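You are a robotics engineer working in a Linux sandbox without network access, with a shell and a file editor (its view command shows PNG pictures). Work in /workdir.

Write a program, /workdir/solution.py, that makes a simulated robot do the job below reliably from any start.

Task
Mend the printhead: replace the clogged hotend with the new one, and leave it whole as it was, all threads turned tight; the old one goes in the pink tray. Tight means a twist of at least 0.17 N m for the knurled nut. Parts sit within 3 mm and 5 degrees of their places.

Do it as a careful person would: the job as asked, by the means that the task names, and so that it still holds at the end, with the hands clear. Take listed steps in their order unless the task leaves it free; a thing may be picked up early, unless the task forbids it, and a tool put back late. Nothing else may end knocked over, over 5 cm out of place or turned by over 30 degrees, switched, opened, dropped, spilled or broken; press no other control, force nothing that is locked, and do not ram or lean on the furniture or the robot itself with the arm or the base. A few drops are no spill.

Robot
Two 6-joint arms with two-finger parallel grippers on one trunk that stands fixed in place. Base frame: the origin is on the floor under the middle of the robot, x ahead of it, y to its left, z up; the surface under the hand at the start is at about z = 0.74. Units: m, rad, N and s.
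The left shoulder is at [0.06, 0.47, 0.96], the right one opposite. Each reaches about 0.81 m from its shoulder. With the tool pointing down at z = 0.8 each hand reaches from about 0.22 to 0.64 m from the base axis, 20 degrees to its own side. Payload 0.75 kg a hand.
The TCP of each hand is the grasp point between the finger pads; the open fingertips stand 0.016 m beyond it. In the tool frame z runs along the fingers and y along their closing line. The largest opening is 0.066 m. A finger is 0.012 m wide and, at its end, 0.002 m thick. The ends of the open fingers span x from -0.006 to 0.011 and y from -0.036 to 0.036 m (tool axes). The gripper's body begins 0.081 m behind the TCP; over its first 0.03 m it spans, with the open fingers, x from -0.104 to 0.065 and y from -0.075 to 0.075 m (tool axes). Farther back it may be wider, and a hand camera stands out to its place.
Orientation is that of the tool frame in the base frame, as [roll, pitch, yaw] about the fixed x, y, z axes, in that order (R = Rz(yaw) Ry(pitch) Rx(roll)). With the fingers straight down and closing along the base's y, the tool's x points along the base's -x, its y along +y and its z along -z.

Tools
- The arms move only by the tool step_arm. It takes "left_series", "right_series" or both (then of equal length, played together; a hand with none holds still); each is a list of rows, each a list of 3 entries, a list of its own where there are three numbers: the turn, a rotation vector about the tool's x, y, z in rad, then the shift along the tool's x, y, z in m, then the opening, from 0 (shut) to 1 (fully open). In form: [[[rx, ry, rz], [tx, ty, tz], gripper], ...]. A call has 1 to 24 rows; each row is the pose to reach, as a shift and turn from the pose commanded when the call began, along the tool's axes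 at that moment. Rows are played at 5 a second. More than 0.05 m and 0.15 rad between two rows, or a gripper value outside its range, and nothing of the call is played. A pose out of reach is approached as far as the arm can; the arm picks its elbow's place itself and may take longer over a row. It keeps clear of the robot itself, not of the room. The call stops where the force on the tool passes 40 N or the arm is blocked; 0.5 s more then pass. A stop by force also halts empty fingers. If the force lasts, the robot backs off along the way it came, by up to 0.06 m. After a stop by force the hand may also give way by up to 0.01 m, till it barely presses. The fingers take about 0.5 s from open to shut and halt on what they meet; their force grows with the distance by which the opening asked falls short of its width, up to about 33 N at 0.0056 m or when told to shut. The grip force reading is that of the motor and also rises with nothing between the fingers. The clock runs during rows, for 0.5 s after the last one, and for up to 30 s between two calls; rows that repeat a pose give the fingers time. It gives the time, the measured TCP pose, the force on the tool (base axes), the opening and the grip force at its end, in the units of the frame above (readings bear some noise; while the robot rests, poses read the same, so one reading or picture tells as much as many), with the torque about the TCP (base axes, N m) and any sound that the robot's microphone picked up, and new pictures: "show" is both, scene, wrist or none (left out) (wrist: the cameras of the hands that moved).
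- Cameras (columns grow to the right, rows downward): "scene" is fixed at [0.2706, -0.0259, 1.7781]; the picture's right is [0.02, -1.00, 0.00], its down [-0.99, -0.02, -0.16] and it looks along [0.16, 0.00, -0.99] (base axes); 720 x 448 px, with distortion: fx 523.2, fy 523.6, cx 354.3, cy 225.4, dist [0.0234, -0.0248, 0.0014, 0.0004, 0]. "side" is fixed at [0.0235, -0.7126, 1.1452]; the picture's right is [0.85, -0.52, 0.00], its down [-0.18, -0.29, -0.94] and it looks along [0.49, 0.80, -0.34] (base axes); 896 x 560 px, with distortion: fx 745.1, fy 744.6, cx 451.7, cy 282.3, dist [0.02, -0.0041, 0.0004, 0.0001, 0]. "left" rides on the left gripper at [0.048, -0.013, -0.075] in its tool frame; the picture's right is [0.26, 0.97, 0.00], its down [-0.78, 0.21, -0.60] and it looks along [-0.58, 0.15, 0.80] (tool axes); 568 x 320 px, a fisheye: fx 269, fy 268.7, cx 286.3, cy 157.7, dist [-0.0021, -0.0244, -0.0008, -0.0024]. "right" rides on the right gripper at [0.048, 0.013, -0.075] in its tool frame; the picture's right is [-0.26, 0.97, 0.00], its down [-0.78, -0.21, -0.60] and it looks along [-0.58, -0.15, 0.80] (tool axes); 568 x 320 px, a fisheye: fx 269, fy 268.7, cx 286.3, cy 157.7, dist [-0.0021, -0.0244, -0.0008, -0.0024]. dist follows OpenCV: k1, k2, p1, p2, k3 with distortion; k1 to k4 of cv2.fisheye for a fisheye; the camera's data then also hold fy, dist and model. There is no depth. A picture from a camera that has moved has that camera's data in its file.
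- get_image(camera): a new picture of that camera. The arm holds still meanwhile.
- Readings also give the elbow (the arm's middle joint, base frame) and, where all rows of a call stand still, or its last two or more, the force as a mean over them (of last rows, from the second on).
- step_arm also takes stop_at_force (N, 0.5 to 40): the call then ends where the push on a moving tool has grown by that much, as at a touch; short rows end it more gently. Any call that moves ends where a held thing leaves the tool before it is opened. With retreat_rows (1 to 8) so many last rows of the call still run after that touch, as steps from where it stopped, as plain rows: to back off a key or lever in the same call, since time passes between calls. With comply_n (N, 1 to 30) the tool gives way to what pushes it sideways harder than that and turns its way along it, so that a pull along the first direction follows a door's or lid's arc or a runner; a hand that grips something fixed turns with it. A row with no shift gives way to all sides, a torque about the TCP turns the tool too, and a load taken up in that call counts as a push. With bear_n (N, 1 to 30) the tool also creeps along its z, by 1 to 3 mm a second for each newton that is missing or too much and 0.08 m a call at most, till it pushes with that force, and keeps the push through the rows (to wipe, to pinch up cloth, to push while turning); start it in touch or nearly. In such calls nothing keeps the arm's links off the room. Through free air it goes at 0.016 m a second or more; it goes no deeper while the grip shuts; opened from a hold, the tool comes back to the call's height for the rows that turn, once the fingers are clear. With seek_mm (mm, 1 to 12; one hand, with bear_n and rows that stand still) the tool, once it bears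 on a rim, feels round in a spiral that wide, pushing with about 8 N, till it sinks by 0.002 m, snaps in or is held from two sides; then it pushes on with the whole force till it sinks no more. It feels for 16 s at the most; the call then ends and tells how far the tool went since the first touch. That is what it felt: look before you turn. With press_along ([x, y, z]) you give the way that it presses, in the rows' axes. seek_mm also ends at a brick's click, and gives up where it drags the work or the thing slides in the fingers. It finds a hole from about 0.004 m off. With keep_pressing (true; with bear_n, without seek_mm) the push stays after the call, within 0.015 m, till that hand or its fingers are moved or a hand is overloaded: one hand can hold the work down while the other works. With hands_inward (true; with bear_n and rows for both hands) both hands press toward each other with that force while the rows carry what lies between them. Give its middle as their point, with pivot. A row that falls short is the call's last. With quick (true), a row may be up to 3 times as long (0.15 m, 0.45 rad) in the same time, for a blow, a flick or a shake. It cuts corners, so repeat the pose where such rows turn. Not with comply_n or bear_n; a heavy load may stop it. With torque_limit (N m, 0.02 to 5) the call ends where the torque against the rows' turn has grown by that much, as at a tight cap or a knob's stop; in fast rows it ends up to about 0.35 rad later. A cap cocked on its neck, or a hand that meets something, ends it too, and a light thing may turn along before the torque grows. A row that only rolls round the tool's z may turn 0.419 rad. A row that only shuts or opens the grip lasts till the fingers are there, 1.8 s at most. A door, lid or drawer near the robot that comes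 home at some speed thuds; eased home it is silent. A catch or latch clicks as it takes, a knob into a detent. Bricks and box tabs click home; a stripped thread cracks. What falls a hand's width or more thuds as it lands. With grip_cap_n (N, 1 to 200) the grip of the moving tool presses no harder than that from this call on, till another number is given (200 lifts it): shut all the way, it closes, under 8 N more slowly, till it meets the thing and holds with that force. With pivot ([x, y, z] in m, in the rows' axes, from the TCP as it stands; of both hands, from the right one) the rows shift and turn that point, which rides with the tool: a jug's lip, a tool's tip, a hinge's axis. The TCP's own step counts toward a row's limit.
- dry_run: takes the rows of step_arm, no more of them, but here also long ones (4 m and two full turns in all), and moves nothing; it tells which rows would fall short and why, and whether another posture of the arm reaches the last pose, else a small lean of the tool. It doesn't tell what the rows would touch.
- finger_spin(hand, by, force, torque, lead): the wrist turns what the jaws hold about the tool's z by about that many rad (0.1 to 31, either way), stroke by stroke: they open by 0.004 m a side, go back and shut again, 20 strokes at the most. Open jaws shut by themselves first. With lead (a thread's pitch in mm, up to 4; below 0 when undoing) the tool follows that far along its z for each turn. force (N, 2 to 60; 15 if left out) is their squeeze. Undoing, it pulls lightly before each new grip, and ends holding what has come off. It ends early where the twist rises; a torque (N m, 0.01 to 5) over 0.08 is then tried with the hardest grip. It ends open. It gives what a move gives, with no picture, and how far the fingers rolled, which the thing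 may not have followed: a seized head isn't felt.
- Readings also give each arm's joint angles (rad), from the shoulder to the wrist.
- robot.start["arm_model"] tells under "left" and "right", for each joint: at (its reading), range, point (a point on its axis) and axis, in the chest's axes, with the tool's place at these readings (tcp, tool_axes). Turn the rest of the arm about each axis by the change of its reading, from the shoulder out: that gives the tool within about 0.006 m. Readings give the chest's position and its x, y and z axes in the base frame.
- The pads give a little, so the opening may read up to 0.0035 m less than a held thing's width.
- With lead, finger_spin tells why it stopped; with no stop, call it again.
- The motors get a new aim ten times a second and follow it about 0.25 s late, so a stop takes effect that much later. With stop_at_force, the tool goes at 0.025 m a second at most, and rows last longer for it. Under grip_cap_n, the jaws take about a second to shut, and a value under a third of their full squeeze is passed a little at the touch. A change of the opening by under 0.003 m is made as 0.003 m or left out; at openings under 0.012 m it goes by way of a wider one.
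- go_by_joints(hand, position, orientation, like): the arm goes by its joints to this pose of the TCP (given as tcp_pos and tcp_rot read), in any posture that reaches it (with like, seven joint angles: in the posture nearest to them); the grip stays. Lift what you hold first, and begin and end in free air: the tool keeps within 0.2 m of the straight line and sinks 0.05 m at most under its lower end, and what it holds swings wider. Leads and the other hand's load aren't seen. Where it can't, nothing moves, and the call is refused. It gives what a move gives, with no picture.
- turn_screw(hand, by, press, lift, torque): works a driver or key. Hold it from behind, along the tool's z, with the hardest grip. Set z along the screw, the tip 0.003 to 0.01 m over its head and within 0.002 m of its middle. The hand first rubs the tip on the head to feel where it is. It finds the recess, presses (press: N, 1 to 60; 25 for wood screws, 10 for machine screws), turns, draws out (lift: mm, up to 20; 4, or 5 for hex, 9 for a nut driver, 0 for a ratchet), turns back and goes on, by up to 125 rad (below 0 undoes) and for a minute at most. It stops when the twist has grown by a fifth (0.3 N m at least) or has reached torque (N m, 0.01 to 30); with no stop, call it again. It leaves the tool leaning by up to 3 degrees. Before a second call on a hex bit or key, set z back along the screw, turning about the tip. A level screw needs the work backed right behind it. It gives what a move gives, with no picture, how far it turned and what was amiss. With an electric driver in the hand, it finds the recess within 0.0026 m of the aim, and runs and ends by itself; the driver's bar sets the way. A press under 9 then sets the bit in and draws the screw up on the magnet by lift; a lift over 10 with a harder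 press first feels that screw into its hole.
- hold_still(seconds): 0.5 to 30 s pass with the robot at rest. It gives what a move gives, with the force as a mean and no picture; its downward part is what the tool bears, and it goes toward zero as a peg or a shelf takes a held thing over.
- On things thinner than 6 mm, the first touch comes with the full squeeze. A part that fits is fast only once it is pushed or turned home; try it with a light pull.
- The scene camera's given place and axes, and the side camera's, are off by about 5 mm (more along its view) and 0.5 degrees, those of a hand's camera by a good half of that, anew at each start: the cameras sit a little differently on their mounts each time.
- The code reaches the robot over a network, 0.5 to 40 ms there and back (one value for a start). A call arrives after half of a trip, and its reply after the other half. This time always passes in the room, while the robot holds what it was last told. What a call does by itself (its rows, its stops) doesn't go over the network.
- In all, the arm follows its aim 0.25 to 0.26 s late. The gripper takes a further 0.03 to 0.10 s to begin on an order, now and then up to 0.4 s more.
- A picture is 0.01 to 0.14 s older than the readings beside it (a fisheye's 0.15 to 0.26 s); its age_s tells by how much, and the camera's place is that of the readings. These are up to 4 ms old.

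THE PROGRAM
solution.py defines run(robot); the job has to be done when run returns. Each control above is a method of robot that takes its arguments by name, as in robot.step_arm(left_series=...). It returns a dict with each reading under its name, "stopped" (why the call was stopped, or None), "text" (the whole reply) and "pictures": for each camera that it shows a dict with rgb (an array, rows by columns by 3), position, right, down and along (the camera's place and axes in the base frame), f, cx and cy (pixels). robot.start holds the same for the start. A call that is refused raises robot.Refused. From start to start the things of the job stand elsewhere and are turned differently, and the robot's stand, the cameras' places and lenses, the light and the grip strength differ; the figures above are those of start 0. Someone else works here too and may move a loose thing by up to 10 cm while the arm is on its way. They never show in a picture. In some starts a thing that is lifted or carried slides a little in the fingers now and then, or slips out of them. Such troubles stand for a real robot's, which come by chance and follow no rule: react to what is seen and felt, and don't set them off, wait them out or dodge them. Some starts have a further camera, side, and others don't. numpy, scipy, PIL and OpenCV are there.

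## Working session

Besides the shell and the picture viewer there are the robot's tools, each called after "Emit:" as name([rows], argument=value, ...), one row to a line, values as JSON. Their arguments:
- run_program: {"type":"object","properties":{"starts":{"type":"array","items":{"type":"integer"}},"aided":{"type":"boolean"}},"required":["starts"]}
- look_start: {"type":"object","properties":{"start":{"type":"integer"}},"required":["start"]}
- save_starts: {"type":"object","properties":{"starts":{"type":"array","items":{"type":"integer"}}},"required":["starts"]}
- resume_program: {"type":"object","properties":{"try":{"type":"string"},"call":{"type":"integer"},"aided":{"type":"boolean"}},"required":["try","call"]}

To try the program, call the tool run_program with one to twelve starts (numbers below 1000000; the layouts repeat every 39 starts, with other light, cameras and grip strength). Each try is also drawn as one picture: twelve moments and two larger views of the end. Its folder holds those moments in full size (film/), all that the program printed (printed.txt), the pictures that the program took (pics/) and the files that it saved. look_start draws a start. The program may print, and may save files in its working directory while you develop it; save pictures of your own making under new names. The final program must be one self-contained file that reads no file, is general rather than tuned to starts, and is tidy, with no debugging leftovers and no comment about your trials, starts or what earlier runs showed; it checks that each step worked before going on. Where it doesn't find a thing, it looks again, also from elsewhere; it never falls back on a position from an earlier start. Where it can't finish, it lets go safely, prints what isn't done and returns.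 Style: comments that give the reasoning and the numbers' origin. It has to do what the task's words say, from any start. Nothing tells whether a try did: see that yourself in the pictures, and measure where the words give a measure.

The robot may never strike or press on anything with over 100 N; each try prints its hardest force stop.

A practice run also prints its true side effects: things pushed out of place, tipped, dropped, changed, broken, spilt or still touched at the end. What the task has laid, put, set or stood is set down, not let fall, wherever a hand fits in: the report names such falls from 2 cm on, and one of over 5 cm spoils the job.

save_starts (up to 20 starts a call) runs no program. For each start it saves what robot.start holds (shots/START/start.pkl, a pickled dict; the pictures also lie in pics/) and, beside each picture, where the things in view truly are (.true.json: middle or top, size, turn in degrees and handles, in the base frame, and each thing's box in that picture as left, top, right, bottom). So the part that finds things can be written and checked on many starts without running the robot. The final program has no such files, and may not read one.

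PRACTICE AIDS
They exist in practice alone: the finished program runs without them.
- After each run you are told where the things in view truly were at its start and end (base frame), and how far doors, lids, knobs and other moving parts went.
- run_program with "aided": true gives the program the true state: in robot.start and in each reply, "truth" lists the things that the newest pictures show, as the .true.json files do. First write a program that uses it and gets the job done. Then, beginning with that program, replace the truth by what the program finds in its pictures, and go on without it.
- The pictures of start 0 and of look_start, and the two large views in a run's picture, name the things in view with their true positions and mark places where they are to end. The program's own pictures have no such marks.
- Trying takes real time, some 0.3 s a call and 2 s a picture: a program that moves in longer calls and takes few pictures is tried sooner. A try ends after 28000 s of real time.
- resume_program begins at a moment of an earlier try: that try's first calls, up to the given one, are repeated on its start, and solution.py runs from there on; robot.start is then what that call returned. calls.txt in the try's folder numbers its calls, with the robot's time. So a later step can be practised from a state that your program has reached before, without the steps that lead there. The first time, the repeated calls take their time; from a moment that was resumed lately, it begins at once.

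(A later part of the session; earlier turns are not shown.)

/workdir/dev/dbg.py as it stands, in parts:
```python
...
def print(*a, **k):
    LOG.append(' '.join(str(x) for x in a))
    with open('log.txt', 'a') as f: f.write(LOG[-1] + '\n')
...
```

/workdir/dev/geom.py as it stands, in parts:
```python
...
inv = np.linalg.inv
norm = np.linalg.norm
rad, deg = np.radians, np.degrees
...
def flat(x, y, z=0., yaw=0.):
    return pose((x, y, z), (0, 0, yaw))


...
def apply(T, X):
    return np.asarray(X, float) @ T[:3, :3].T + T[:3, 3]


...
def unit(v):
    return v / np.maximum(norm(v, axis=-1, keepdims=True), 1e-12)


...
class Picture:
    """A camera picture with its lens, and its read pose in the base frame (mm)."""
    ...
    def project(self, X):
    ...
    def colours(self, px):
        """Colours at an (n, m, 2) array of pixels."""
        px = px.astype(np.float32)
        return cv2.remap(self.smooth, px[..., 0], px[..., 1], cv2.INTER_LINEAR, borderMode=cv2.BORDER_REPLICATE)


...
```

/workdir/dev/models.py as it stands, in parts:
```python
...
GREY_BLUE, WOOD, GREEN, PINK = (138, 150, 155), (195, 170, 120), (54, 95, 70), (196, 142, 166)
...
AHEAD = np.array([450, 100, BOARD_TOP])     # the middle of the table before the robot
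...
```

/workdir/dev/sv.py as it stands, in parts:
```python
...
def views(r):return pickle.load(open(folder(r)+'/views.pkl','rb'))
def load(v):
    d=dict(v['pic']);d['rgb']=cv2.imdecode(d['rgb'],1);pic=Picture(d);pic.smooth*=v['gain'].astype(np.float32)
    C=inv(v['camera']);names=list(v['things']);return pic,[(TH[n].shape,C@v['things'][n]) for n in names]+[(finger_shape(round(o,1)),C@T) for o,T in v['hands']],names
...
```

Emit:
run_program(starts=[524,525,532,533,534,535,536,537,538,539,540,541], aided=true)

```text
start 524: the program ran to its end; ended at 1078 s after 640 calls; force stops 0; side effects: none; picture: runs/044_start524/film.png
truly, at the start (base frame, m): printhead middle [0.422, 0.194, 0.781], turned -89.0 degrees; new hotend middle [0.432, 0.413, 0.757], turned 125.0 degrees; fan duct middle [0.374, 0.194, 0.801], turned -89.0 degrees; head cover middle [0.417, 0.194, 0.802], turned -89.0 degrees; clogged hotend middle [0.399, 0.194, 0.785], turned -89.0 degrees; pink tray top [0.339, -0.076, 0.753], turned -89.0 degrees; scrap tray middle [0.339, -0.076, 0.759], turned -89.0 degrees; print head kit board middle [0.417, 0.194, 0.748], turned -89.0 degrees; print head leaflet middle [0.745, 0.231, 0.873], turned -75.0 degrees
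truly, at the end (base frame, m): printhead middle [0.422, 0.195, 0.781], turned -90.0 degrees; new hotend middle [0.4, 0.195, 0.785], turned -90.0 degrees; fan duct middle [0.375, 0.195, 0.801], turned -90.0 degrees; head cover middle [0.417, 0.195, 0.802], turned -90.0 degrees; clogged hotend middle [0.339, -0.074, 0.761], turned -30.0 degrees; pink tray top [0.34, -0.076, 0.753], turned -89.0 degrees; print head kit board middle [0.417, 0.194, 0.748], turned -89.0 degrees
== finished call 640 t 1078 cpu 132 |  | troubles 0

start 525: the program ran to its end; ended at 1087 s after 658 calls; force stops 0; side effects: none; picture: runs/044_start525/film.png
truly, at the start (base frame, m): printhead middle [0.412, 0.105, 0.781], turned -88.0 degrees; new hotend middle [0.316, 0.218, 0.757], turned 116.0 degrees; fan duct middle [0.364, 0.104, 0.801], turned -88.0 degrees; head cover middle [0.407, 0.105, 0.802], turned -88.0 degrees; clogged hotend middle [0.389, 0.105, 0.785], turned -88.0 degrees; pink tray top [0.336, -0.167, 0.753], turned -88.0 degrees; scrap tray middle [0.336, -0.167, 0.759], turned -88.0 degrees; print head kit board middle [0.407, 0.105, 0.748], turned -88.0 degrees; print head leaflet middle [0.706, 0.134, 0.873], turned -86.0 degrees
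truly, at the end (base frame, m): printhead middle [0.413, 0.105, 0.781], turned -88.0 degrees; new hotend middle [0.39, 0.104, 0.785], turned -88.0 degrees; fan duct middle [0.365, 0.104, 0.801], turned -88.0 degrees; head cover middle [0.408, 0.105, 0.802], turned -88.0 degrees; clogged hotend middle [0.336, -0.167, 0.761], turned -28.0 degrees; pink tray top [0.336, -0.168, 0.753], turned -88.0 degrees; scrap tray middle [0.336, -0.168, 0.759], turned -88.0 degrees
== finished call 658 t 1087 cpu 133 |  | troubles 0

start 532: the program ran to its end; ended at 1135 s after 682 calls; force stops 1, the hardest at 40 N; side effects: none; picture: runs/044_start532/film.png
truly, at the start (base frame, m): printhead middle [0.43, 0.015, 0.781], turned -90.0 degrees; new hotend middle [0.386, 0.225, 0.76], turned -74.0 degrees; fan duct middle [0.382, 0.015, 0.801], turned -90.0 degrees; head cover middle [0.425, 0.015, 0.802], turned -90.0 degrees; clogged hotend middle [0.407, 0.015, 0.785], turned -90.0 degrees; pink tray top [0.344, -0.255, 0.753], turned -90.0 degrees; scrap tray middle [0.344, -0.255, 0.759], turned -90.0 degrees; print head kit board middle [0.425, 0.015, 0.748], turned -90.0 degrees; print head leaflet middle [0.72, 0.128, 0.873], turned -89.0 degrees
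truly, at the end (base frame, m): printhead middle [0.432, 0.015, 0.781], turned -90.0 degrees; new hotend middle [0.409, 0.016, 0.785], turned -90.0 degrees; fan duct middle [0.383, 0.016, 0.801], turned -90.0 degrees; head cover middle [0.427, 0.015, 0.802], turned -90.0 degrees; clogged hotend middle [0.344, -0.254, 0.761], turned -59.0 degrees; pink tray top [0.344, -0.255, 0.753], turned -90.0 degrees; scrap tray middle [0.344, -0.255, 0.759], turned -90.0 degrees
== finished call 682 t 1135 cpu 150 |  | troubles 1

start 533: the program ran to its end; ended at 1086 s after 642 calls; force stops 0; side effects: none; picture: runs/044_start533/film.png
truly, at the start (base frame, m): printhead middle [0.422, 0.08, 0.781], turned -88.0 degrees; new hotend middle [0.379, 0.279, 0.76], turned -96.0 degrees; fan duct middle [0.374, 0.079, 0.801], turned -88.0 degrees; head cover middle [0.417, 0.08, 0.802], turned -88.0 degrees; clogged hotend middle [0.399, 0.079, 0.785], turned -88.0 degrees; pink tray top [0.345, -0.192, 0.753], turned -88.0 degrees; scrap tray middle [0.345, -0.192, 0.759], turned -88.0 degrees; print head kit board middle [0.417, 0.08, 0.748], turned -88.0 degrees; print head leaflet middle [0.721, 0.105, 0.873], turned -94.0 degrees
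truly, at the end (base frame, m): printhead middle [0.422, 0.081, 0.781], turned -89.0 degrees; new hotend middle [0.399, 0.08, 0.785], turned -87.0 degrees; fan duct middle [0.374, 0.08, 0.801], turned -89.0 degrees; head cover middle [0.417, 0.081, 0.802], turned -89.0 degrees; clogged hotend middle [0.346, -0.191, 0.761], turned -59.0 degrees; pink tray top [0.345, -0.192, 0.753], turned -88.0 degrees; scrap tray middle [0.345, -0.192, 0.759], turned -88.0 degrees
== finished call 642 t 1086 cpu 133 |  | troubles 0

start 534: the program ran to its end; ended at 1128 s after 653 calls; force stops 0; side effects: none; picture: runs/044_start534/film.png
truly, at the start (base frame, m): printhead middle [0.426, 0.117, 0.781], turned -90.0 degrees; new hotend middle [0.416, 0.332, 0.757], turned 151.0 degrees; clamp bar middle [0.421, 0.117, 0.798], turned -90.0 degrees; fan duct middle [0.378, 0.117, 0.801], turned -90.0 degrees; head cover middle [0.421, 0.117, 0.802], turned -90.0 degrees; clogged hotend middle [0.403, 0.117, 0.785], turned -90.0 degrees; pink tray top [0.34, -0.153, 0.753], turned -90.0 degrees; scrap tray middle [0.34, -0.153, 0.759], turned -90.0 degrees; print head kit board middle [0.421, 0.117, 0.748], turned -90.0 degrees; print head leaflet middle [0.742, 0.152, 0.873], turned -87.0 degrees
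truly, at the end (base frame, m): printhead middle [0.426, 0.118, 0.781], turned -91.0 degrees; new hotend middle [0.403, 0.118, 0.785], turned -91.0 degrees; clamp bar middle [0.422, 0.118, 0.798], turned -91.0 degrees; fan duct middle [0.379, 0.118, 0.801], turned -91.0 degrees; head cover middle [0.421, 0.118, 0.802], turned -91.0 degrees; clogged hotend middle [0.341, -0.154, 0.761], turned -30.0 degrees; pink tray top [0.34, -0.153, 0.753], turned -90.0 degrees; scrap tray middle [0.34, -0.153, 0.759], turned -90.0 degrees
== finished call 653 t 1128 cpu 143 |  | troubles 1

start 535: the program ran to its end; ended at 1025 s after 606 calls; force stops 0; side effects: none; picture: runs/044_start535/film.png
truly, at the start (base frame, m): printhead middle [0.453, 0.163, 0.781], turned -89.0 degrees; new hotend middle [0.406, 0.328, 0.757], turned -37.0 degrees; fan duct middle [0.405, 0.162, 0.801], turned -89.0 degrees; head cover middle [0.448, 0.163, 0.802], turned -89.0 degrees; clogged hotend middle [0.43, 0.162, 0.785], turned -89.0 degrees; pink tray top [0.373, -0.109, 0.753], turned -89.0 degrees; scrap tray middle [0.373, -0.109, 0.759], turned -89.0 degrees; print head kit board middle [0.448, 0.163, 0.748], turned -89.0 degrees
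truly, at the end (base frame, m): printhead middle [0.45, 0.165, 0.781], turned -90.0 degrees; new hotend middle [0.427, 0.166, 0.785], turned -91.0 degrees; fan duct middle [0.402, 0.165, 0.801], turned -91.0 degrees; head cover middle [0.445, 0.165, 0.802], turned -90.0 degrees; clogged hotend middle [0.374, -0.106, 0.761], turned -29.0 degrees; pink tray top [0.373, -0.109, 0.753], turned -89.0 degrees; print head kit board middle [0.448, 0.163, 0.748], turned -89.0 degrees; scrap tray middle [0.373, -0.109, 0.759], turned -89.0 degrees
== finished call 606 t 1025 cpu 140 |  | troubles 0

start 536: the program ran to its end; ended at 1139 s after 663 calls; force stops 0; side effects: none; picture: runs/044_start536/film.png
truly, at the start (base frame, m): printhead middle [0.452, 0.104, 0.781], turned -91.0 degrees; new hotend middle [0.427, 0.299, 0.757], turned -138.0 degrees; clamp bar middle [0.447, 0.105, 0.798], turned -91.0 degrees; fan duct middle [0.404, 0.105, 0.801], turned -91.0 degrees; head cover middle [0.447, 0.105, 0.802], turned -91.0 degrees; clogged hotend middle [0.429, 0.105, 0.785], turned -91.0 degrees; pink tray top [0.365, -0.165, 0.753], turned -91.0 degrees; scrap tray middle [0.365, -0.165, 0.759], turned -91.0 degrees; print head kit board middle [0.447, 0.105, 0.748], turned -91.0 degrees
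truly, at the end (base frame, m): printhead middle [0.454, 0.104, 0.781], turned -91.0 degrees; new hotend middle [0.431, 0.105, 0.785], turned -91.0 degrees; clamp bar middle [0.45, 0.104, 0.798], turned -91.0 degrees; fan duct middle [0.406, 0.105, 0.801], turned -91.0 degrees; head cover middle [0.449, 0.104, 0.802], turned -91.0 degrees; clogged hotend middle [0.366, -0.164, 0.761], turned -60.0 degrees; pink tray top [0.365, -0.165, 0.753], turned -90.0 degrees; scrap tray middle [0.365, -0.165, 0.759], turned -90.0 degrees
== finished call 663 t 1139 cpu 161 |  | troubles 0

start 537: the program ran to its end; ended at 1124 s after 659 calls; force stops 0; side effects: none; picture: runs/044_start537/film.png
truly, at the start (base frame, m): printhead middle [0.476, 0.043, 0.781], turned -90.0 degrees; new hotend middle [0.38, 0.273, 0.757], turned 159.0 degrees; fan duct middle [0.428, 0.043, 0.801], turned -90.0 degrees; head cover middle [0.471, 0.043, 0.802], turned -90.0 degrees; clogged hotend middle [0.453, 0.043, 0.785], turned -90.0 degrees; pink tray top [0.392, -0.227, 0.753], turned -90.0 degrees; scrap tray middle [0.392, -0.227, 0.759], turned -90.0 degrees; print head kit board middle [0.471, 0.043, 0.748], turned -90.0 degrees
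truly, at the end (base frame, m): printhead middle [0.476, 0.046, 0.781], turned -90.0 degrees; new hotend middle [0.452, 0.046, 0.785], turned -90.0 degrees; fan duct middle [0.428, 0.046, 0.801], turned -90.0 degrees; head cover middle [0.471, 0.046, 0.802], turned -90.0 degrees; clogged hotend middle [0.393, -0.227, 0.761], turned -60.0 degrees; pink tray top [0.393, -0.228, 0.753], turned -90.0 degrees; scrap tray middle [0.393, -0.228, 0.759], turned -90.0 degrees
== finished call 659 t 1124 cpu 142 |  | troubles 0

start 538: the program ran to its end; ended at 1775 s after 873 calls; force stops 0; side effects: none; picture: runs/044_start538/film.png
truly, at the start (base frame, m): printhead middle [0.401, -0.009, 0.781], turned -89.0 degrees; new hotend middle [0.407, 0.178, 0.762], turned 47.0 degrees; fan duct middle [0.353, -0.01, 0.801], turned -89.0 degrees; head cover middle [0.396, -0.009, 0.802], turned -89.0 degrees; clogged hotend middle [0.378, -0.01, 0.785], turned -89.0 degrees; pink tray top [0.321, -0.281, 0.753], turned -89.0 degrees; scrap tray middle [0.321, -0.281, 0.759], turned -89.0 degrees; print head kit board middle [0.396, -0.009, 0.748], turned -89.0 degrees; print head leaflet middle [0.721, 0.048, 0.873], turned -104.0 degrees
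truly, at the end (base frame, m): printhead middle [0.402, -0.008, 0.781], turned -89.0 degrees; new hotend middle [0.379, -0.009, 0.785], turned -89.0 degrees; fan duct middle [0.353, -0.009, 0.801], turned -89.0 degrees; head cover middle [0.397, -0.009, 0.802], turned -89.0 degrees; clogged hotend middle [0.326, -0.28, 0.761], turned -59.0 degrees; pink tray top [0.322, -0.282, 0.753], turned -89.0 degrees; scrap tray middle [0.322, -0.282, 0.759], turned -89.0 degrees
== finished call 873 t 1775 cpu 642 |  | troubles 3

start 539: the program ran to its end; ended at 1167 s after 627 calls; force stops 0; side effects: none; picture: runs/044_start539/film.png
truly, at the start (base frame, m): printhead middle [0.423, 0.064, 0.781], turned -91.0 degrees; new hotend middle [0.309, 0.221, 0.759], turned -45.0 degrees; fan duct middle [0.375, 0.065, 0.801], turned -91.0 degrees; head cover middle [0.418, 0.064, 0.802], turned -91.0 degrees; clogged hotend middle [0.4, 0.064, 0.785], turned -91.0 degrees; pink tray top [0.332, -0.204, 0.753], turned -91.0 degrees; scrap tray middle [0.332, -0.204, 0.759], turned -91.0 degrees; print head kit board middle [0.418, 0.064, 0.748], turned -91.0 degrees
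truly, at the end (base frame, m): printhead middle [0.425, 0.062, 0.781], turned -91.0 degrees; new hotend middle [0.402, 0.062, 0.785], turned -90.0 degrees; fan duct middle [0.377, 0.063, 0.801], turned -91.0 degrees; head cover middle [0.42, 0.062, 0.802], turned -91.0 degrees; clogged hotend middle [0.282, -0.204, 0.773], turned -29.0 degrees; pink tray top [0.327, -0.204, 0.753], turned -90.0 degrees; scrap tray middle [0.327, -0.204, 0.759], turned -90.0 degrees
== finished call 627 t 1167 cpu 323 |  | troubles 0

start 540: the program ran to its end; ended at 1265 s after 716 calls; force stops 0; side effects: none; picture: runs/044_start540/film.png
truly, at the start (base frame, m): printhead middle [0.416, 0.1, 0.781], turned -93.0 degrees; new hotend middle [0.475, 0.253, 0.757], turned 127.0 degrees; fan duct middle [0.368, 0.103, 0.801], turned -93.0 degrees; head cover middle [0.411, 0.101, 0.802], turned -93.0 degrees; clogged hotend middle [0.393, 0.102, 0.785], turned -93.0 degrees; pink tray top [0.316, -0.164, 0.753], turned -93.0 degrees; scrap tray middle [0.316, -0.164, 0.759], turned -93.0 degrees; print head kit board middle [0.411, 0.101, 0.748], turned -93.0 degrees; print head leaflet middle [0.722, 0.134, 0.873], turned -92.0 degrees
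truly, at the end (base frame, m): printhead middle [0.418, 0.099, 0.781], turned -93.0 degrees; new hotend middle [0.395, 0.101, 0.785], turned -93.0 degrees; fan duct middle [0.371, 0.102, 0.801], turned -93.0 degrees; head cover middle [0.413, 0.1, 0.802], turned 87.0 degrees; clogged hotend middle [0.314, -0.165, 0.761], turned -34.0 degrees; pink tray top [0.316, -0.165, 0.753], turned -93.0 degrees; scrap tray middle [0.316, -0.165, 0.759], turned -93.0 degrees
== finished call 716 t 1265 cpu 187 |  | troubles 3

start 541: the program ran to its end; ended at 1060 s after 624 calls; force stops 0; side effects: none; picture: runs/044_start541/film.png
truly, at the start (base frame, m): printhead middle [0.42, 0.105, 0.781], turned -93.0 degrees; new hotend middle [0.316, 0.21, 0.757], turned -7.0 degrees; fan duct middle [0.372, 0.108, 0.801], turned -93.0 degrees; head cover middle [0.415, 0.106, 0.802], turned -93.0 degrees; clogged hotend middle [0.397, 0.107, 0.785], turned -93.0 degrees; pink tray top [0.32, -0.16, 0.753], turned -93.0 degrees; scrap tray middle [0.32, -0.16, 0.759], turned -93.0 degrees; print head kit board middle [0.415, 0.106, 0.748], turned -93.0 degrees; print head leaflet middle [0.719, 0.149, 0.873], turned -94.0 degrees
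truly, at the end (base frame, m): printhead middle [0.421, 0.106, 0.781], turned -93.0 degrees; new hotend middle [0.398, 0.107, 0.785], turned -93.0 degrees; fan duct middle [0.373, 0.108, 0.801], turned -93.0 degrees; head cover middle [0.416, 0.106, 0.802], turned -93.0 degrees; clogged hotend middle [0.319, -0.16, 0.761], turned -33.0 degrees; pink tray top [0.321, -0.16, 0.753], turned -93.0 degrees; scrap tray middle [0.321, -0.16, 0.759], turned -93.0 degrees
== finished call 624 t 1060 cpu 137 |  | troubles 0
```

```bash
cd /workdir; python3 dev/chk.py 44; grep '!!' runs/044_*/log.txt | cut -c1-230
```

```text
044_start524 ok  worst 1.5 troubles 0 slips 0 
044_start525 ok  worst 1.3 troubles 0 slips 0 
044_start532 ok  worst 1.4 troubles 1 slips 0 
044_start533 ok  worst 0.7 troubles 0 slips 0 
044_start534 ok  worst 1.3 troubles 1 slips 1 
044_start535 ok  worst 1.0 troubles 0 slips 0 
044_start536 ok  worst 1.1 troubles 0 slips 0 
044_start537 ok  worst 1.1 troubles 0 slips 0 
044_start538 ok  worst 1.2 troubles 3 slips 2 
044_start539 BAD worst 1.1 troubles 0 slips 0 old [  1. -45.  14.]
044_start540 ok  worst 1.3 troubles 3 slips 2 
044_start541 ok  worst 1.4 troubles 0 slips 0 
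runs/044_start532/log.txt:  602 !! the left arm was stopped: stopped in row 6 (left hand): the force on the tool passed its limit at 40 N (the readings are from after the stop); the commanded pose is now the measured one 
runs/044_start534/log.txt:  77 !! the left nut slipped out of the fingers 
runs/044_start538/log.txt:  38 !! the right arm was stopped: out of reach 
runs/044_start538/log.txt:  162 !! the left nut slipped out of the fingers 
runs/044_start538/log.txt:  623 !! the right nut slipped out of the fingers 
runs/044_start540/log.txt:  43 !! the cover slipped out of the fingers 
runs/044_start540/log.txt:  59 !! the fingers closed to 0 mm on the cover 
runs/044_start540/log.txt:  388 !! the clamp bar slipped out of the fingers 
```

View /workdir/runs/044_start539/film.png

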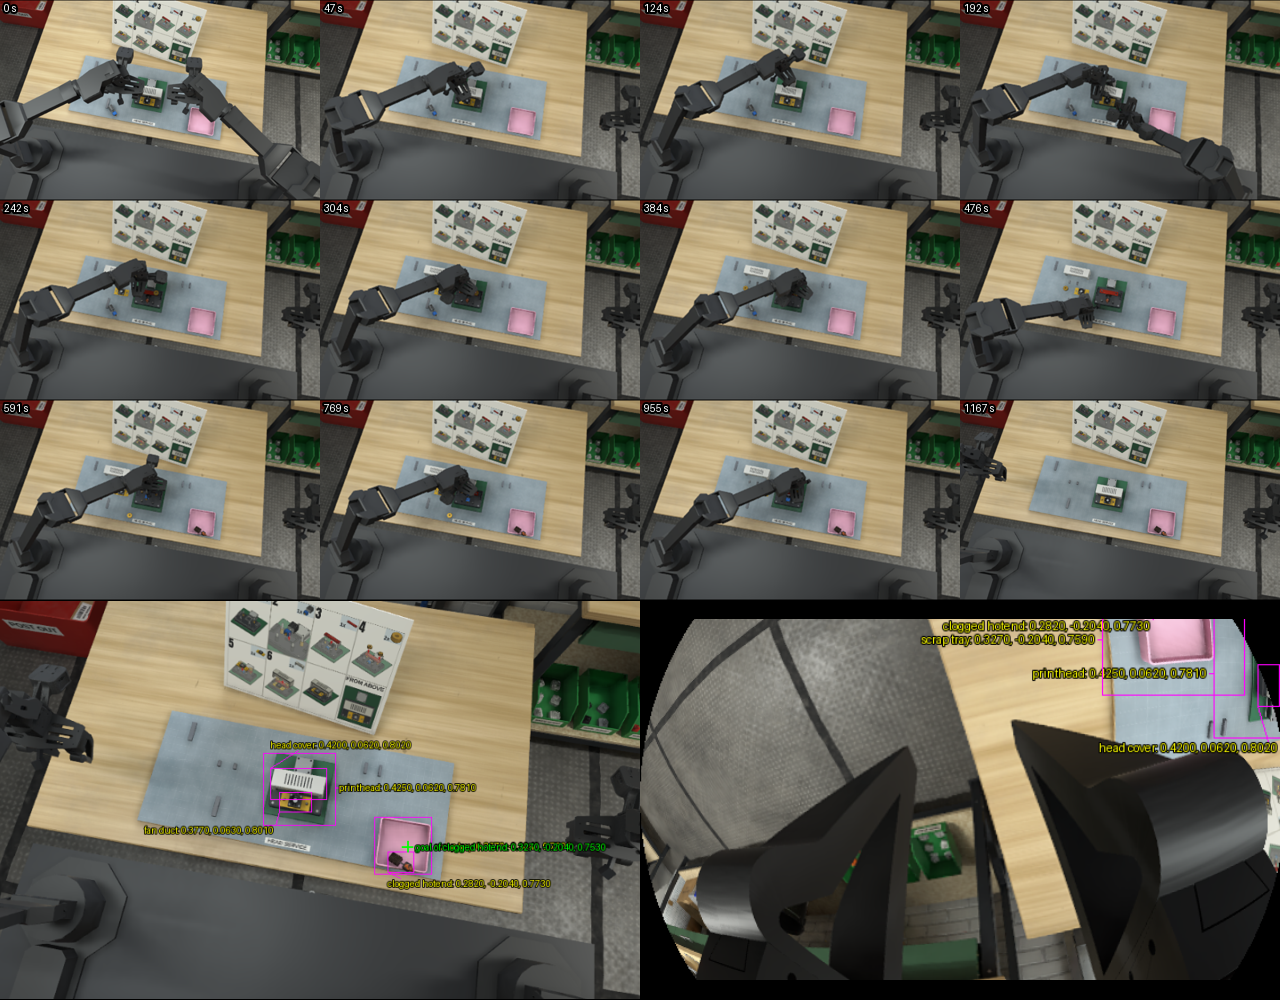

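```bash
cd /workdir; awk '/^== 7/,/^== 8/' runs/044_start539/log.txt | cut -c1-240; sed -n 1,12p runs/044_start539/log.txt | cut -c1-200; grep "^==" runs/044_start539/log.txt
```

```text
== 7 call 248 t 502 cpu 274: lay the clogged hotend in the tray
  248 meeting 3.91 [128.9 -74.4   0.   -0.   -0.  -29.7]
    252 l cov 0.42/73 duct 0.91/448 nL 0.83/244 [-0.6 -1.9  0.   0.   0.   0. ] bar 0.95/19 old 0.68/426 [-0.2 -1.8 -0.   0.  -0.  -0.2] brd 0.81/245 head 0.70/836 | cam 4.7 1.0 w 0.74 m 835
    254 l cov 0.35/38 duct 0.87/398 [ 1.1 -1.1  0.   0.  -0.   0.2] nL 0.90/269 [-0.2 -1.9  0.   0.   0.   0. ] old 0.69/440 [-0.2 -1.6 -0.  -0.   0.  -0.2] brd 0.70/161 head 0.63/586 | cam 0.7 0.2 w 0.71 m 744
    256 l cov 0.24/29 duct 0.89/403 [ 1.  -2.   0.   0.  -0.   0.3] nL 0.83/205 [-0.2 -1.8  0.   0.   0.  -0. ] old 0.67/381 [ 0.  -1.5  0.  -0.   0.  -0.6] brd 0.75/148 head 0.62/521 | cam 0.8 0.5 w 0.69 m 719
  257 settle 1 [-1.7  0.9 -2.1  0.1  0.2  0.2] [-0.3 -1.   0.  -0.1 -0.1  0.1]
    260 l cov 0.37/59 duct 0.89/408 nL 0.89/267 old 0.68/361 [ 0.7  1.6 -0.9  1.3  1.   1.1] brd 0.73/167 head 0.63/507 | cam 0.8 0.4 w 0.71 m 760
    264 l tray 0.77/144 [ 1.8 -1.2 -0.   0.  -0.  -0.7] old 0.79/413 [-0.1 -0.1 -0.1 -1.3 -1.  -0.7] brd 0.79/85 head 0.68/384 [-0.6  2.   0.   0.   0.   0.1] | cam 0.8 0.2 w 0.73 m 473
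  265 down [-0.9  0.3 -0.5  0.3  0.2 -0.2] [-5.8 13.2  4.4] [-0.   0.4 -0.1  0.3 -0.3  0.1]
    268 l tray 0.76/74 old 0.94/734 brd 0.87/124 head 0.62/315 | cam 0.8 0.3 w 0.80 m 475
    273 r tray 0.16/13 old 0.94/693 brd 0.92/132 head 0.73/538 | cam 2.1 0.4 w 0.80 m 458
    275 r tray 0.31/20 old 0.93/758 brd 0.91/85 head 0.71/121 | cam 0.6 0.4 w 0.84 m 355
  277 settle 2 [ 2.  -0.8  1.1 -0.   0.2 -0.3] [-0.8 -0.6 -0.5  0.2  0.8  0. ]
    279 r tray 0.21/14 old 0.94/795 brd 0.91/72 head 0.60/59 | cam 0.2 0.3 w 0.84 m 291
    284 r old 0.84/583 [-0.1  0.4  0.   1.5 -1.5  0.4] tray 0.56/109 [-6.6  1.1 -0.   0.   0.  -0. ] brd 0.91/192 head 0.62/80 | cam 3.1 0.3 w 0.77 m 455
  284 place clogged hotend 0.21 [ 256.2 -121.7    4.    -0.     0.    61.1]
    287 r tray 0.57/91 [ 2.6  1.1 -0.   0.  -0.  -0.7] old 0.84/581 brd 1.00/93 head 1.00/93 | cam 1.8 0.3 w 0.81 m 405
  289 down [ 1.5  4.7  3.6  0.9 -0.2 -0.3] [-1.8 -4.6 21.8] [ 0.1  1.7  0.6 -0.2 -0.5  0. ]
    292 r tray 0.54/95 [ 3.7  1.  -0.  -0.  -0.   0.4] old 0.47/274 [-4.2  1.8  0.   0.  -0.   0.7] brd 1.00/86 head 0.84/160 | cam 0.7 0.2 w 0.58 m 365
    292 r tray 0.54/95 old 0.47/278 [-6.6  1.3 -0.  -0.   0.   0.4] brd 0.90/78 head 0.85/161 | cam 2.9 0.7 w 0.58 m 353
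    292 r tray 0.54/92 old 0.47/279 [-6.7  1.2 -0.  -0.   0.   0.4] brd 0.89/77 head 0.85/164 | cam 5.0 2.4 w 0.58 m 352
  292 slot clogged hotend 1
   truth clogged hotend [ 270.4 -131.3   24. ] 62/23; scrap tray [269.6 -86.3  10. ] 1/0
== 8 call 294 t 574 cpu 290: put the new hotend in
  0 mount left 0.86 [ 1.5 -0.5  1.6]
  0 mount right 0.89 [ 0.8 -0.2 -0.4]
== 0 call 0 t 0 cpu 1: find the printhead
  5 found printhead 0.79 False [412.1  62.4   0.    0.    0.  -90.1]
    6 l head 0.94/838 [ 2.1  0.8  0.   0.   0.  -0.5] brd 0.96/505 [ 1.9 -1.3 -0.   0.  -0.  -0.2] | cam 5.8 2.1 w 0.94 m 381
  6 found tray 0.69 False [ 273.1 -123.8    0.     0.    -0.  -178.9]
   truth new hotend [-155.  -111.7   10. ] 46/14; fan duct [ -0.2 -43.   52. ] 0/0; head cover [ 0.1  0.  53. ] 0/0; clogged hotend [  0.4 -18.   36. ] 0/0; print head kit board [ 0.1  0.  -1. ] 0/0; 
== 1 call 6 t 12 cpu 89: find the new hotend
    8 l tray 0.13/6 cov 0.97/1008 duct 0.90/564 old 0.93/13 brd 0.88/383 head 0.87/654 [ 0.1  1.6  0.   0.   0.  -0. ] | cam 1.2 0.1 w 0.90 m 737
    11 l brd 0.22/19 head 1.00/31 | cam 1.8 0.5 w 0.36 m 35
    11 l brd 0.24/21 head 1.00/31 | cam 1.3 0.5 w 0.38 m 36
    11 l brd 0.23/20 head 0.94/29 | cam 1.3 0.5 w 0.36 m 32
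== 0 call 0 t 0 cpu 1: find the printhead
== 1 call 6 t 12 cpu 89: find the new hotend
== 2 call 21 t 128 cpu 247: take the cover off
== 3 call 62 t 214 cpu 253: take the fan duct off
== 4 call 79 t 235 cpu 256: take the left nut off
== 5 call 150 t 352 cpu 261: take the right nut off
== 6 call 232 t 479 cpu 268: take the clamp bar off
== 7 call 248 t 502 cpu 274: lay the clogged hotend in the tray
== 8 call 294 t 574 cpu 290: put the new hotend in
== 9 call 319 t 600 cpu 294: put the clamp bar in
== 10 call 354 t 643 cpu 296: tighten the left nut
== 11 call 464 t 870 cpu 307: tighten the right nut
== 12 call 574 t 1094 cpu 318: slide the head back to its place
== 13 call 574 t 1094 cpu 318: put the fan duct on
== 14 call 598 t 1126 cpu 320: snap the cover on
== 15 call 623 t 1156 cpu 323: take the hands clear
== finished call 627 t 1167 cpu 323
```

```bash
cd /workdir; sed -n 12,40p runs/044_start539/log.txt | cut -c1-200; python3 dev/sv.py 44,539 "[3,4,5,6,284,292]" 1.0 2
```

```text
    11 l brd 0.23/20 head 0.94/29 | cam 1.3 0.5 w 0.36 m 32
    14 s head 0.53/542 brd 0.62/718 | cam 0.7 0.8 w 0.58 m 232
  14 found new hotend 0.65 False [ -15.5   43.2   10.9  121.7   11.3 -121.7]
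    17 l tray 0.75/3 cov 1.00/593 duct 0.83/159 brd 0.99/154 head 0.87/493 | cam 2.1 0.7 w 0.92 m 662
    21 l brd 0.91/334 | cam 7.5 0.4 w 0.87 m 183
  21 found new hotend 0.95 False [-170.1 -101.9    3.6   -0.9    9.2   46. ]
  21 seat new hotend [-167.3 -103.5  -24.4   -0.9    9.2   46.1]
   truth 
== 2 call 21 t 128 cpu 247: take the cover off
    24 r cov 0.96/856 duct 0.86/475 old 0.48/11 brd 0.87/410 head 0.83/680 [-0.9 -3.6  0.   0.   0.   0.1] | cam 4.7 6.9 w 0.88 m 709
  24 stance (-45, 52, -45) 0.52
    27 r cov 0.90/242 duct 0.84/361 old 0.19/16 brd 0.97/186 head 0.84/217 | cam 3.2 0.3 w 0.81 m 700
    29 r cov 0.75/174 duct 0.77/243 bar 0.84/47 old 0.30/41 brd 0.99/71 head 0.72/194 | cam 1.0 0.2 w 0.70 m 546
    36 l new 0.90/629 [ 1.  -1.8 -0.   0.   0.  -0.6] cov 1.00/867 duct 0.87/300 brd 0.79/143 head 0.73/448 | cam 1.5 1.1 w 0.88 m 815
    38 l new 0.93/81 [ 1.5 -1.4  0.  -0.   0.   0.1] cov 0.96/836 duct 0.77/173 brd 0.51/29 head 0.87/427 | cam 1.1 0.1 w 0.88 m 588
  40 settle 2 [ 1.6  2.1 -0.2 -0.3 -0.6 -0.3] [-0.4 -0.2  0.  -0.5 -0.2  0. ]
  42 pull 4 [ -3.3   2.1 -11.3] 0.10 [ 2.7 -2.1 28.7]
  43 pull 7 [ -0.2   2.  -13.7] 0.10 [ 2.7 -2.1 28.7]
  44 pull 10 [ -2.9   4.1 -16.5] 0.10 [ 2.7 -2.1 28.7]
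   [45] heard: pop
  45 pull 13 [ 1.9 -0.2 -6.2] 18.88 [ 2.7 -2.1 28.7]
    47 l new 0.84/65 duct 0.76/98 cov 0.90/790 [ 0.3  2.9  2.9  8.9 -0.1 -0.5] brd 0.63/53 head 0.86/305 | cam 0.7 0.2 w 0.85 m 515
  47 lift [ 4.  -4.8 -6.9] 15.41 [-6.8 -0.1 18.6 -0.2  8.9 -0.1]
    54 l new 0.93/242 [ 1.3 -2.1  0.  -0.   0.  -0.2] duct 0.91/43 cov 0.89/778 brd 0.72/77 head 0.86/300 | cam 3.8 0.3 w 0.87 m 630
  54 place cover 5.92 [-180.    80.     0.     0.     0.    -0.9]
    58 l new 0.60/222 duct 0.85/11 cov 0.87/758 brd 0.94/108 head 0.74/139 [ 0.9 -2.3  0.   0.   0.  -0.1] | cam 3.6 0.6 w 0.78 m 508
  59 down [ 2.5 -0.5  0.5  0.2 -0.2 -0.1] [1.8 0.1 6.4] [-0.3  0.5  0.4 -0.4 -0.6 -0.2]
    62 l new 0.59/216 [ 1.  -1.4  0.  -0.  -0.   0.4] duct 0.88/14 cov 0.98/916 brd 0.93/174 head 0.73/158 | cam 0.5 0.4 w 0.85 m 603
   truth new hotend [-156.  -111.7   10. ] 46/14; clamp bar [-0.9 -0.  49. ] 0/0; fan duct [ -1.2 -43.   52. ] 0/0; knurled nut [-34.9   0.4  61. ] 0/0; knurled nut [33.1 -0.4 61. ] 0/0; head cover [-
```

View /workdir/v/a.png

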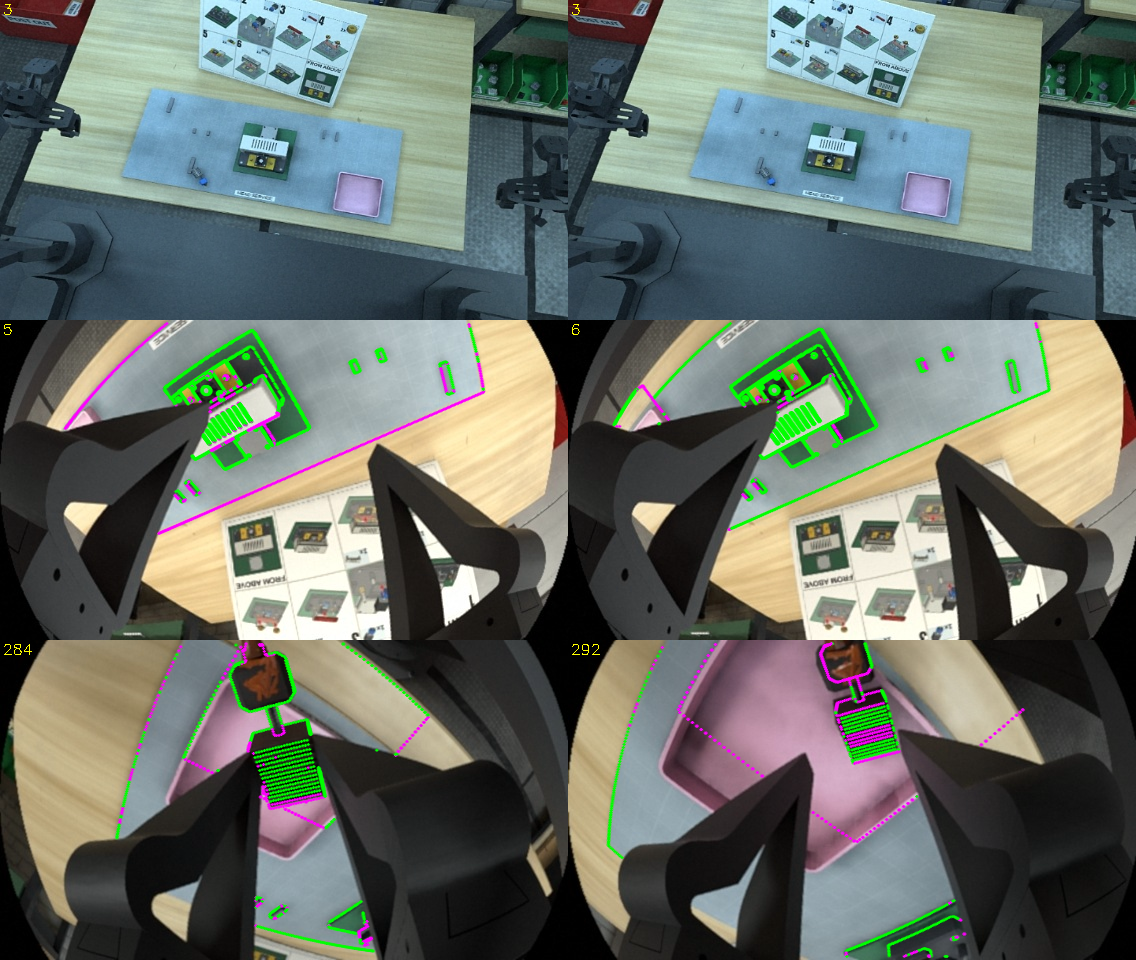

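```bash
cd /workdir; cat dev/lib.py; cat > /tmp/collect.py <<'EOF'
import pickle,glob
out=[]
for f in sorted(glob.glob('/workdir/runs/0[234]*_start*/views.pkl')):
    try: V=pickle.load(open(f,'rb'))
    except Exception as e: continue
    s=int(f.split('start')[1].split('/')[0])
    if V and V[0]['eye']=='scene' and V[0]['n']<6 and V[0]['truth'] and s not in [o[0] for o in out]: out.append((s,V[0]))
pickle.dump(out,open('/workdir/dev/first.pkl','wb'));print(len(out))
EOF
python3 /tmp/collect.py; cat > /tmp/t.py <<'EOF'
exec(open('/workdir/dev/lib.py').read())
np.set_printoptions(precision=2, suppress=True)
R=[]
for s,v in pickle.load(open('/workdir/dev/first.pkl','rb')):
    d=dict(v['pic']);d['rgb']=cv2.imdecode(d['rgb'],1);pic=Picture(d)
    h=[t for t in v['truth'] if t['name']=='printhead'][0];H=flat(*np.array(h['centre'][:2])*1e3,749,rad(h['yaw']))
    X=apply(inv(pic.read)@H,[(x,y,0) for x in (-340,-300,-260,-140,-110,110,140,200) for y in range(-120,121,20)])
    c=np.median(pic.colours(pic.project(X)[None])[0],0)
    X=apply(inv(pic.read),AHEAD+np.mgrid[-100:101:10,-250:251:10,0:1].reshape(3,-1).T)
    m=np.median(pic.colours(pic.project(X)[None])[0],0)
    R.append((norm(unit(c+1)-unit(np.array(GREY_BLUE))),s,GREY_BLUE/c,m/c))
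R.sort(key=lambda r:-r[0])
for r in R[:10]:print('%.3f'%r[0],*r[1:])
G=np.array([r[2] for r in R]);M=np.array([r[3] for r in R]);print(G.min(0),G.max(0),M.min(0),M.max(0))
EOF
python3 /tmp/t.py
```

```text
import sys;sys.argv[0]='x'
exec(open('/workdir/dev/sv.py').read())
def restore(v,before=True):
    eye={'left':W.left,'right':W.right,'scene':W.overhead}[v['eye']]
    for t in W.things:t.holder=None;t.lost=True
    src=v['before' if before else 'things']
    for n,T in src.items():TH[n].local=T;TH[n].lost=False
    for h,(o,T) in zip((W.left,W.right),v['hands']):h.opening=o;h.read=T.copy();h.causes=h.causes*0
    eye.mount=v['mount'];eye.read=v['cam0' if before else 'camera']@inv(eye.mount);eye.causes=eye.causes*0
    for n,h in v['holders'].items():
        if h and TH[n].local is not None:TH[n].hand_to({'left':W.left,'right':W.right,'printhead':W.head}[h])
    eye.gain=v['gain'];pic=load(v)[0];return eye,pic
def zoom(run,n,name,size=300,draw_=True):
    v=min(views(run),key=lambda v:abs(v['n']-n));pic,scene,names=load(v);i=names.index(name)
    px=pic.project(apply(scene[i][1],scene[i][0].corners));c=(px.min(0)+px.max(0))/2;r=min(int(np.ptp(px,axis=0).max()/2*1.15),159)
    x,y=int(np.clip(c[0]-r,0,568-2*r)),int(np.clip(c[1]-r,0,320-2*r))
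    return cv2.resize(draw(pic,scene,size/2/r,[i] if draw_ else [],(x,y,x+2*r,y+2*r)),(size,size))
99
0.153 539 [1.21 0.93 0.81] [0.98 0.99 0.98]
0.066 458 [0.8  0.86 0.95] [0.95 0.95 0.95]
0.066 471 [0.74 0.8  0.87] [1.03 1.02 1.  ]
0.062 397 [0.95 1.03 1.1 ] [1. 1. 1.]
0.061 459 [0.9  0.97 1.04] [0.99 1.   0.98]
0.061 394 [0.99 1.07 1.15] [1.01 0.99 0.99]
0.057 521 [1.01 1.08 1.16] [1.   0.97 0.98]
0.054 510 [0.94 1.03 1.07] [1.01 1.   0.99]
0.053 42 [0.79 0.73 0.69] [0.91 0.89 0.89]
0.053 538 [1.04 1.1  1.19] [1. 1. 1.]
[0.61 0.63 0.68] [1.21 1.19 1.21] [0.71 0.71 0.71] [1.05 1.03 1.02]
```

```bash
cd /workdir; cat > /tmp/t.py <<'EOF'
exec(open('/workdir/dev/lib.py').read())
import glob
np.set_printoptions(precision=2, suppress=True)
R=[];done=set()
for f in sorted(glob.glob('/workdir/runs/0[34]*_start*/views.pkl')):
    s=int(f.split('start')[1].split('/')[0])
    if s in done: continue
    V=pickle.load(open(f,'rb'))
    if len(V)<30 or V[0]['n']>6: continue
    done.add(s)
    for e in ('left','right'):
        vs=[v for v in V if v['eye']==e]
        if not vs: continue
        g=np.array([v['gain'] for v in vs]);h=unit(GREY_BLUE/g)-unit(np.array(GREY_BLUE))
        R.append((norm(np.median(h,0)),s,e,np.median(g,0),'spread %.3f'%norm(h-np.median(h,0),axis=1).max(), 'bright %.2f..%.2f'%(g[:,1].min(),g[:,1].max()), 'ones',int((g==1).all(1).sum())))
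R.sort(key=lambda r:-r[0]);print(len(R))
for r in R[:8]:print('%.3f'%r[0],*r[1:])
print([r[1:3] for r in R if r[-1]>0])
print(sorted([r[4] for r in R])[-8:])
EOF
python3 /tmp/t.py
```

```text
176
0.082 538 left [0.91 0.99 1.11] spread 0.007 bright 0.77..1.21 ones 0
0.073 471 left [0.81 0.87 0.96] spread 0.008 bright 0.73..1.15 ones 0
0.069 462 left [0.84 0.91 1.  ] spread 0.013 bright 0.79..1.17 ones 0
0.066 527 right [0.69 0.74 0.83] spread 0.007 bright 0.64..0.80 ones 0
0.063 514 left [0.81 0.9  0.95] spread 0.006 bright 0.79..1.06 ones 0
0.058 535 left [0.76 0.81 0.87] spread 0.006 bright 0.70..0.96 ones 0
0.056 399 left [0.86 0.93 0.99] spread 0.011 bright 0.85..1.14 ones 0
0.056 397 left [0.79 0.83 0.9 ] spread 0.010 bright 0.74..1.30 ones 0
[(539, 'left')]
['spread 0.025', 'spread 0.025', 'spread 0.026', 'spread 0.026', 'spread 0.028', 'spread 0.030', 'spread 0.036', 'spread 0.051']
```

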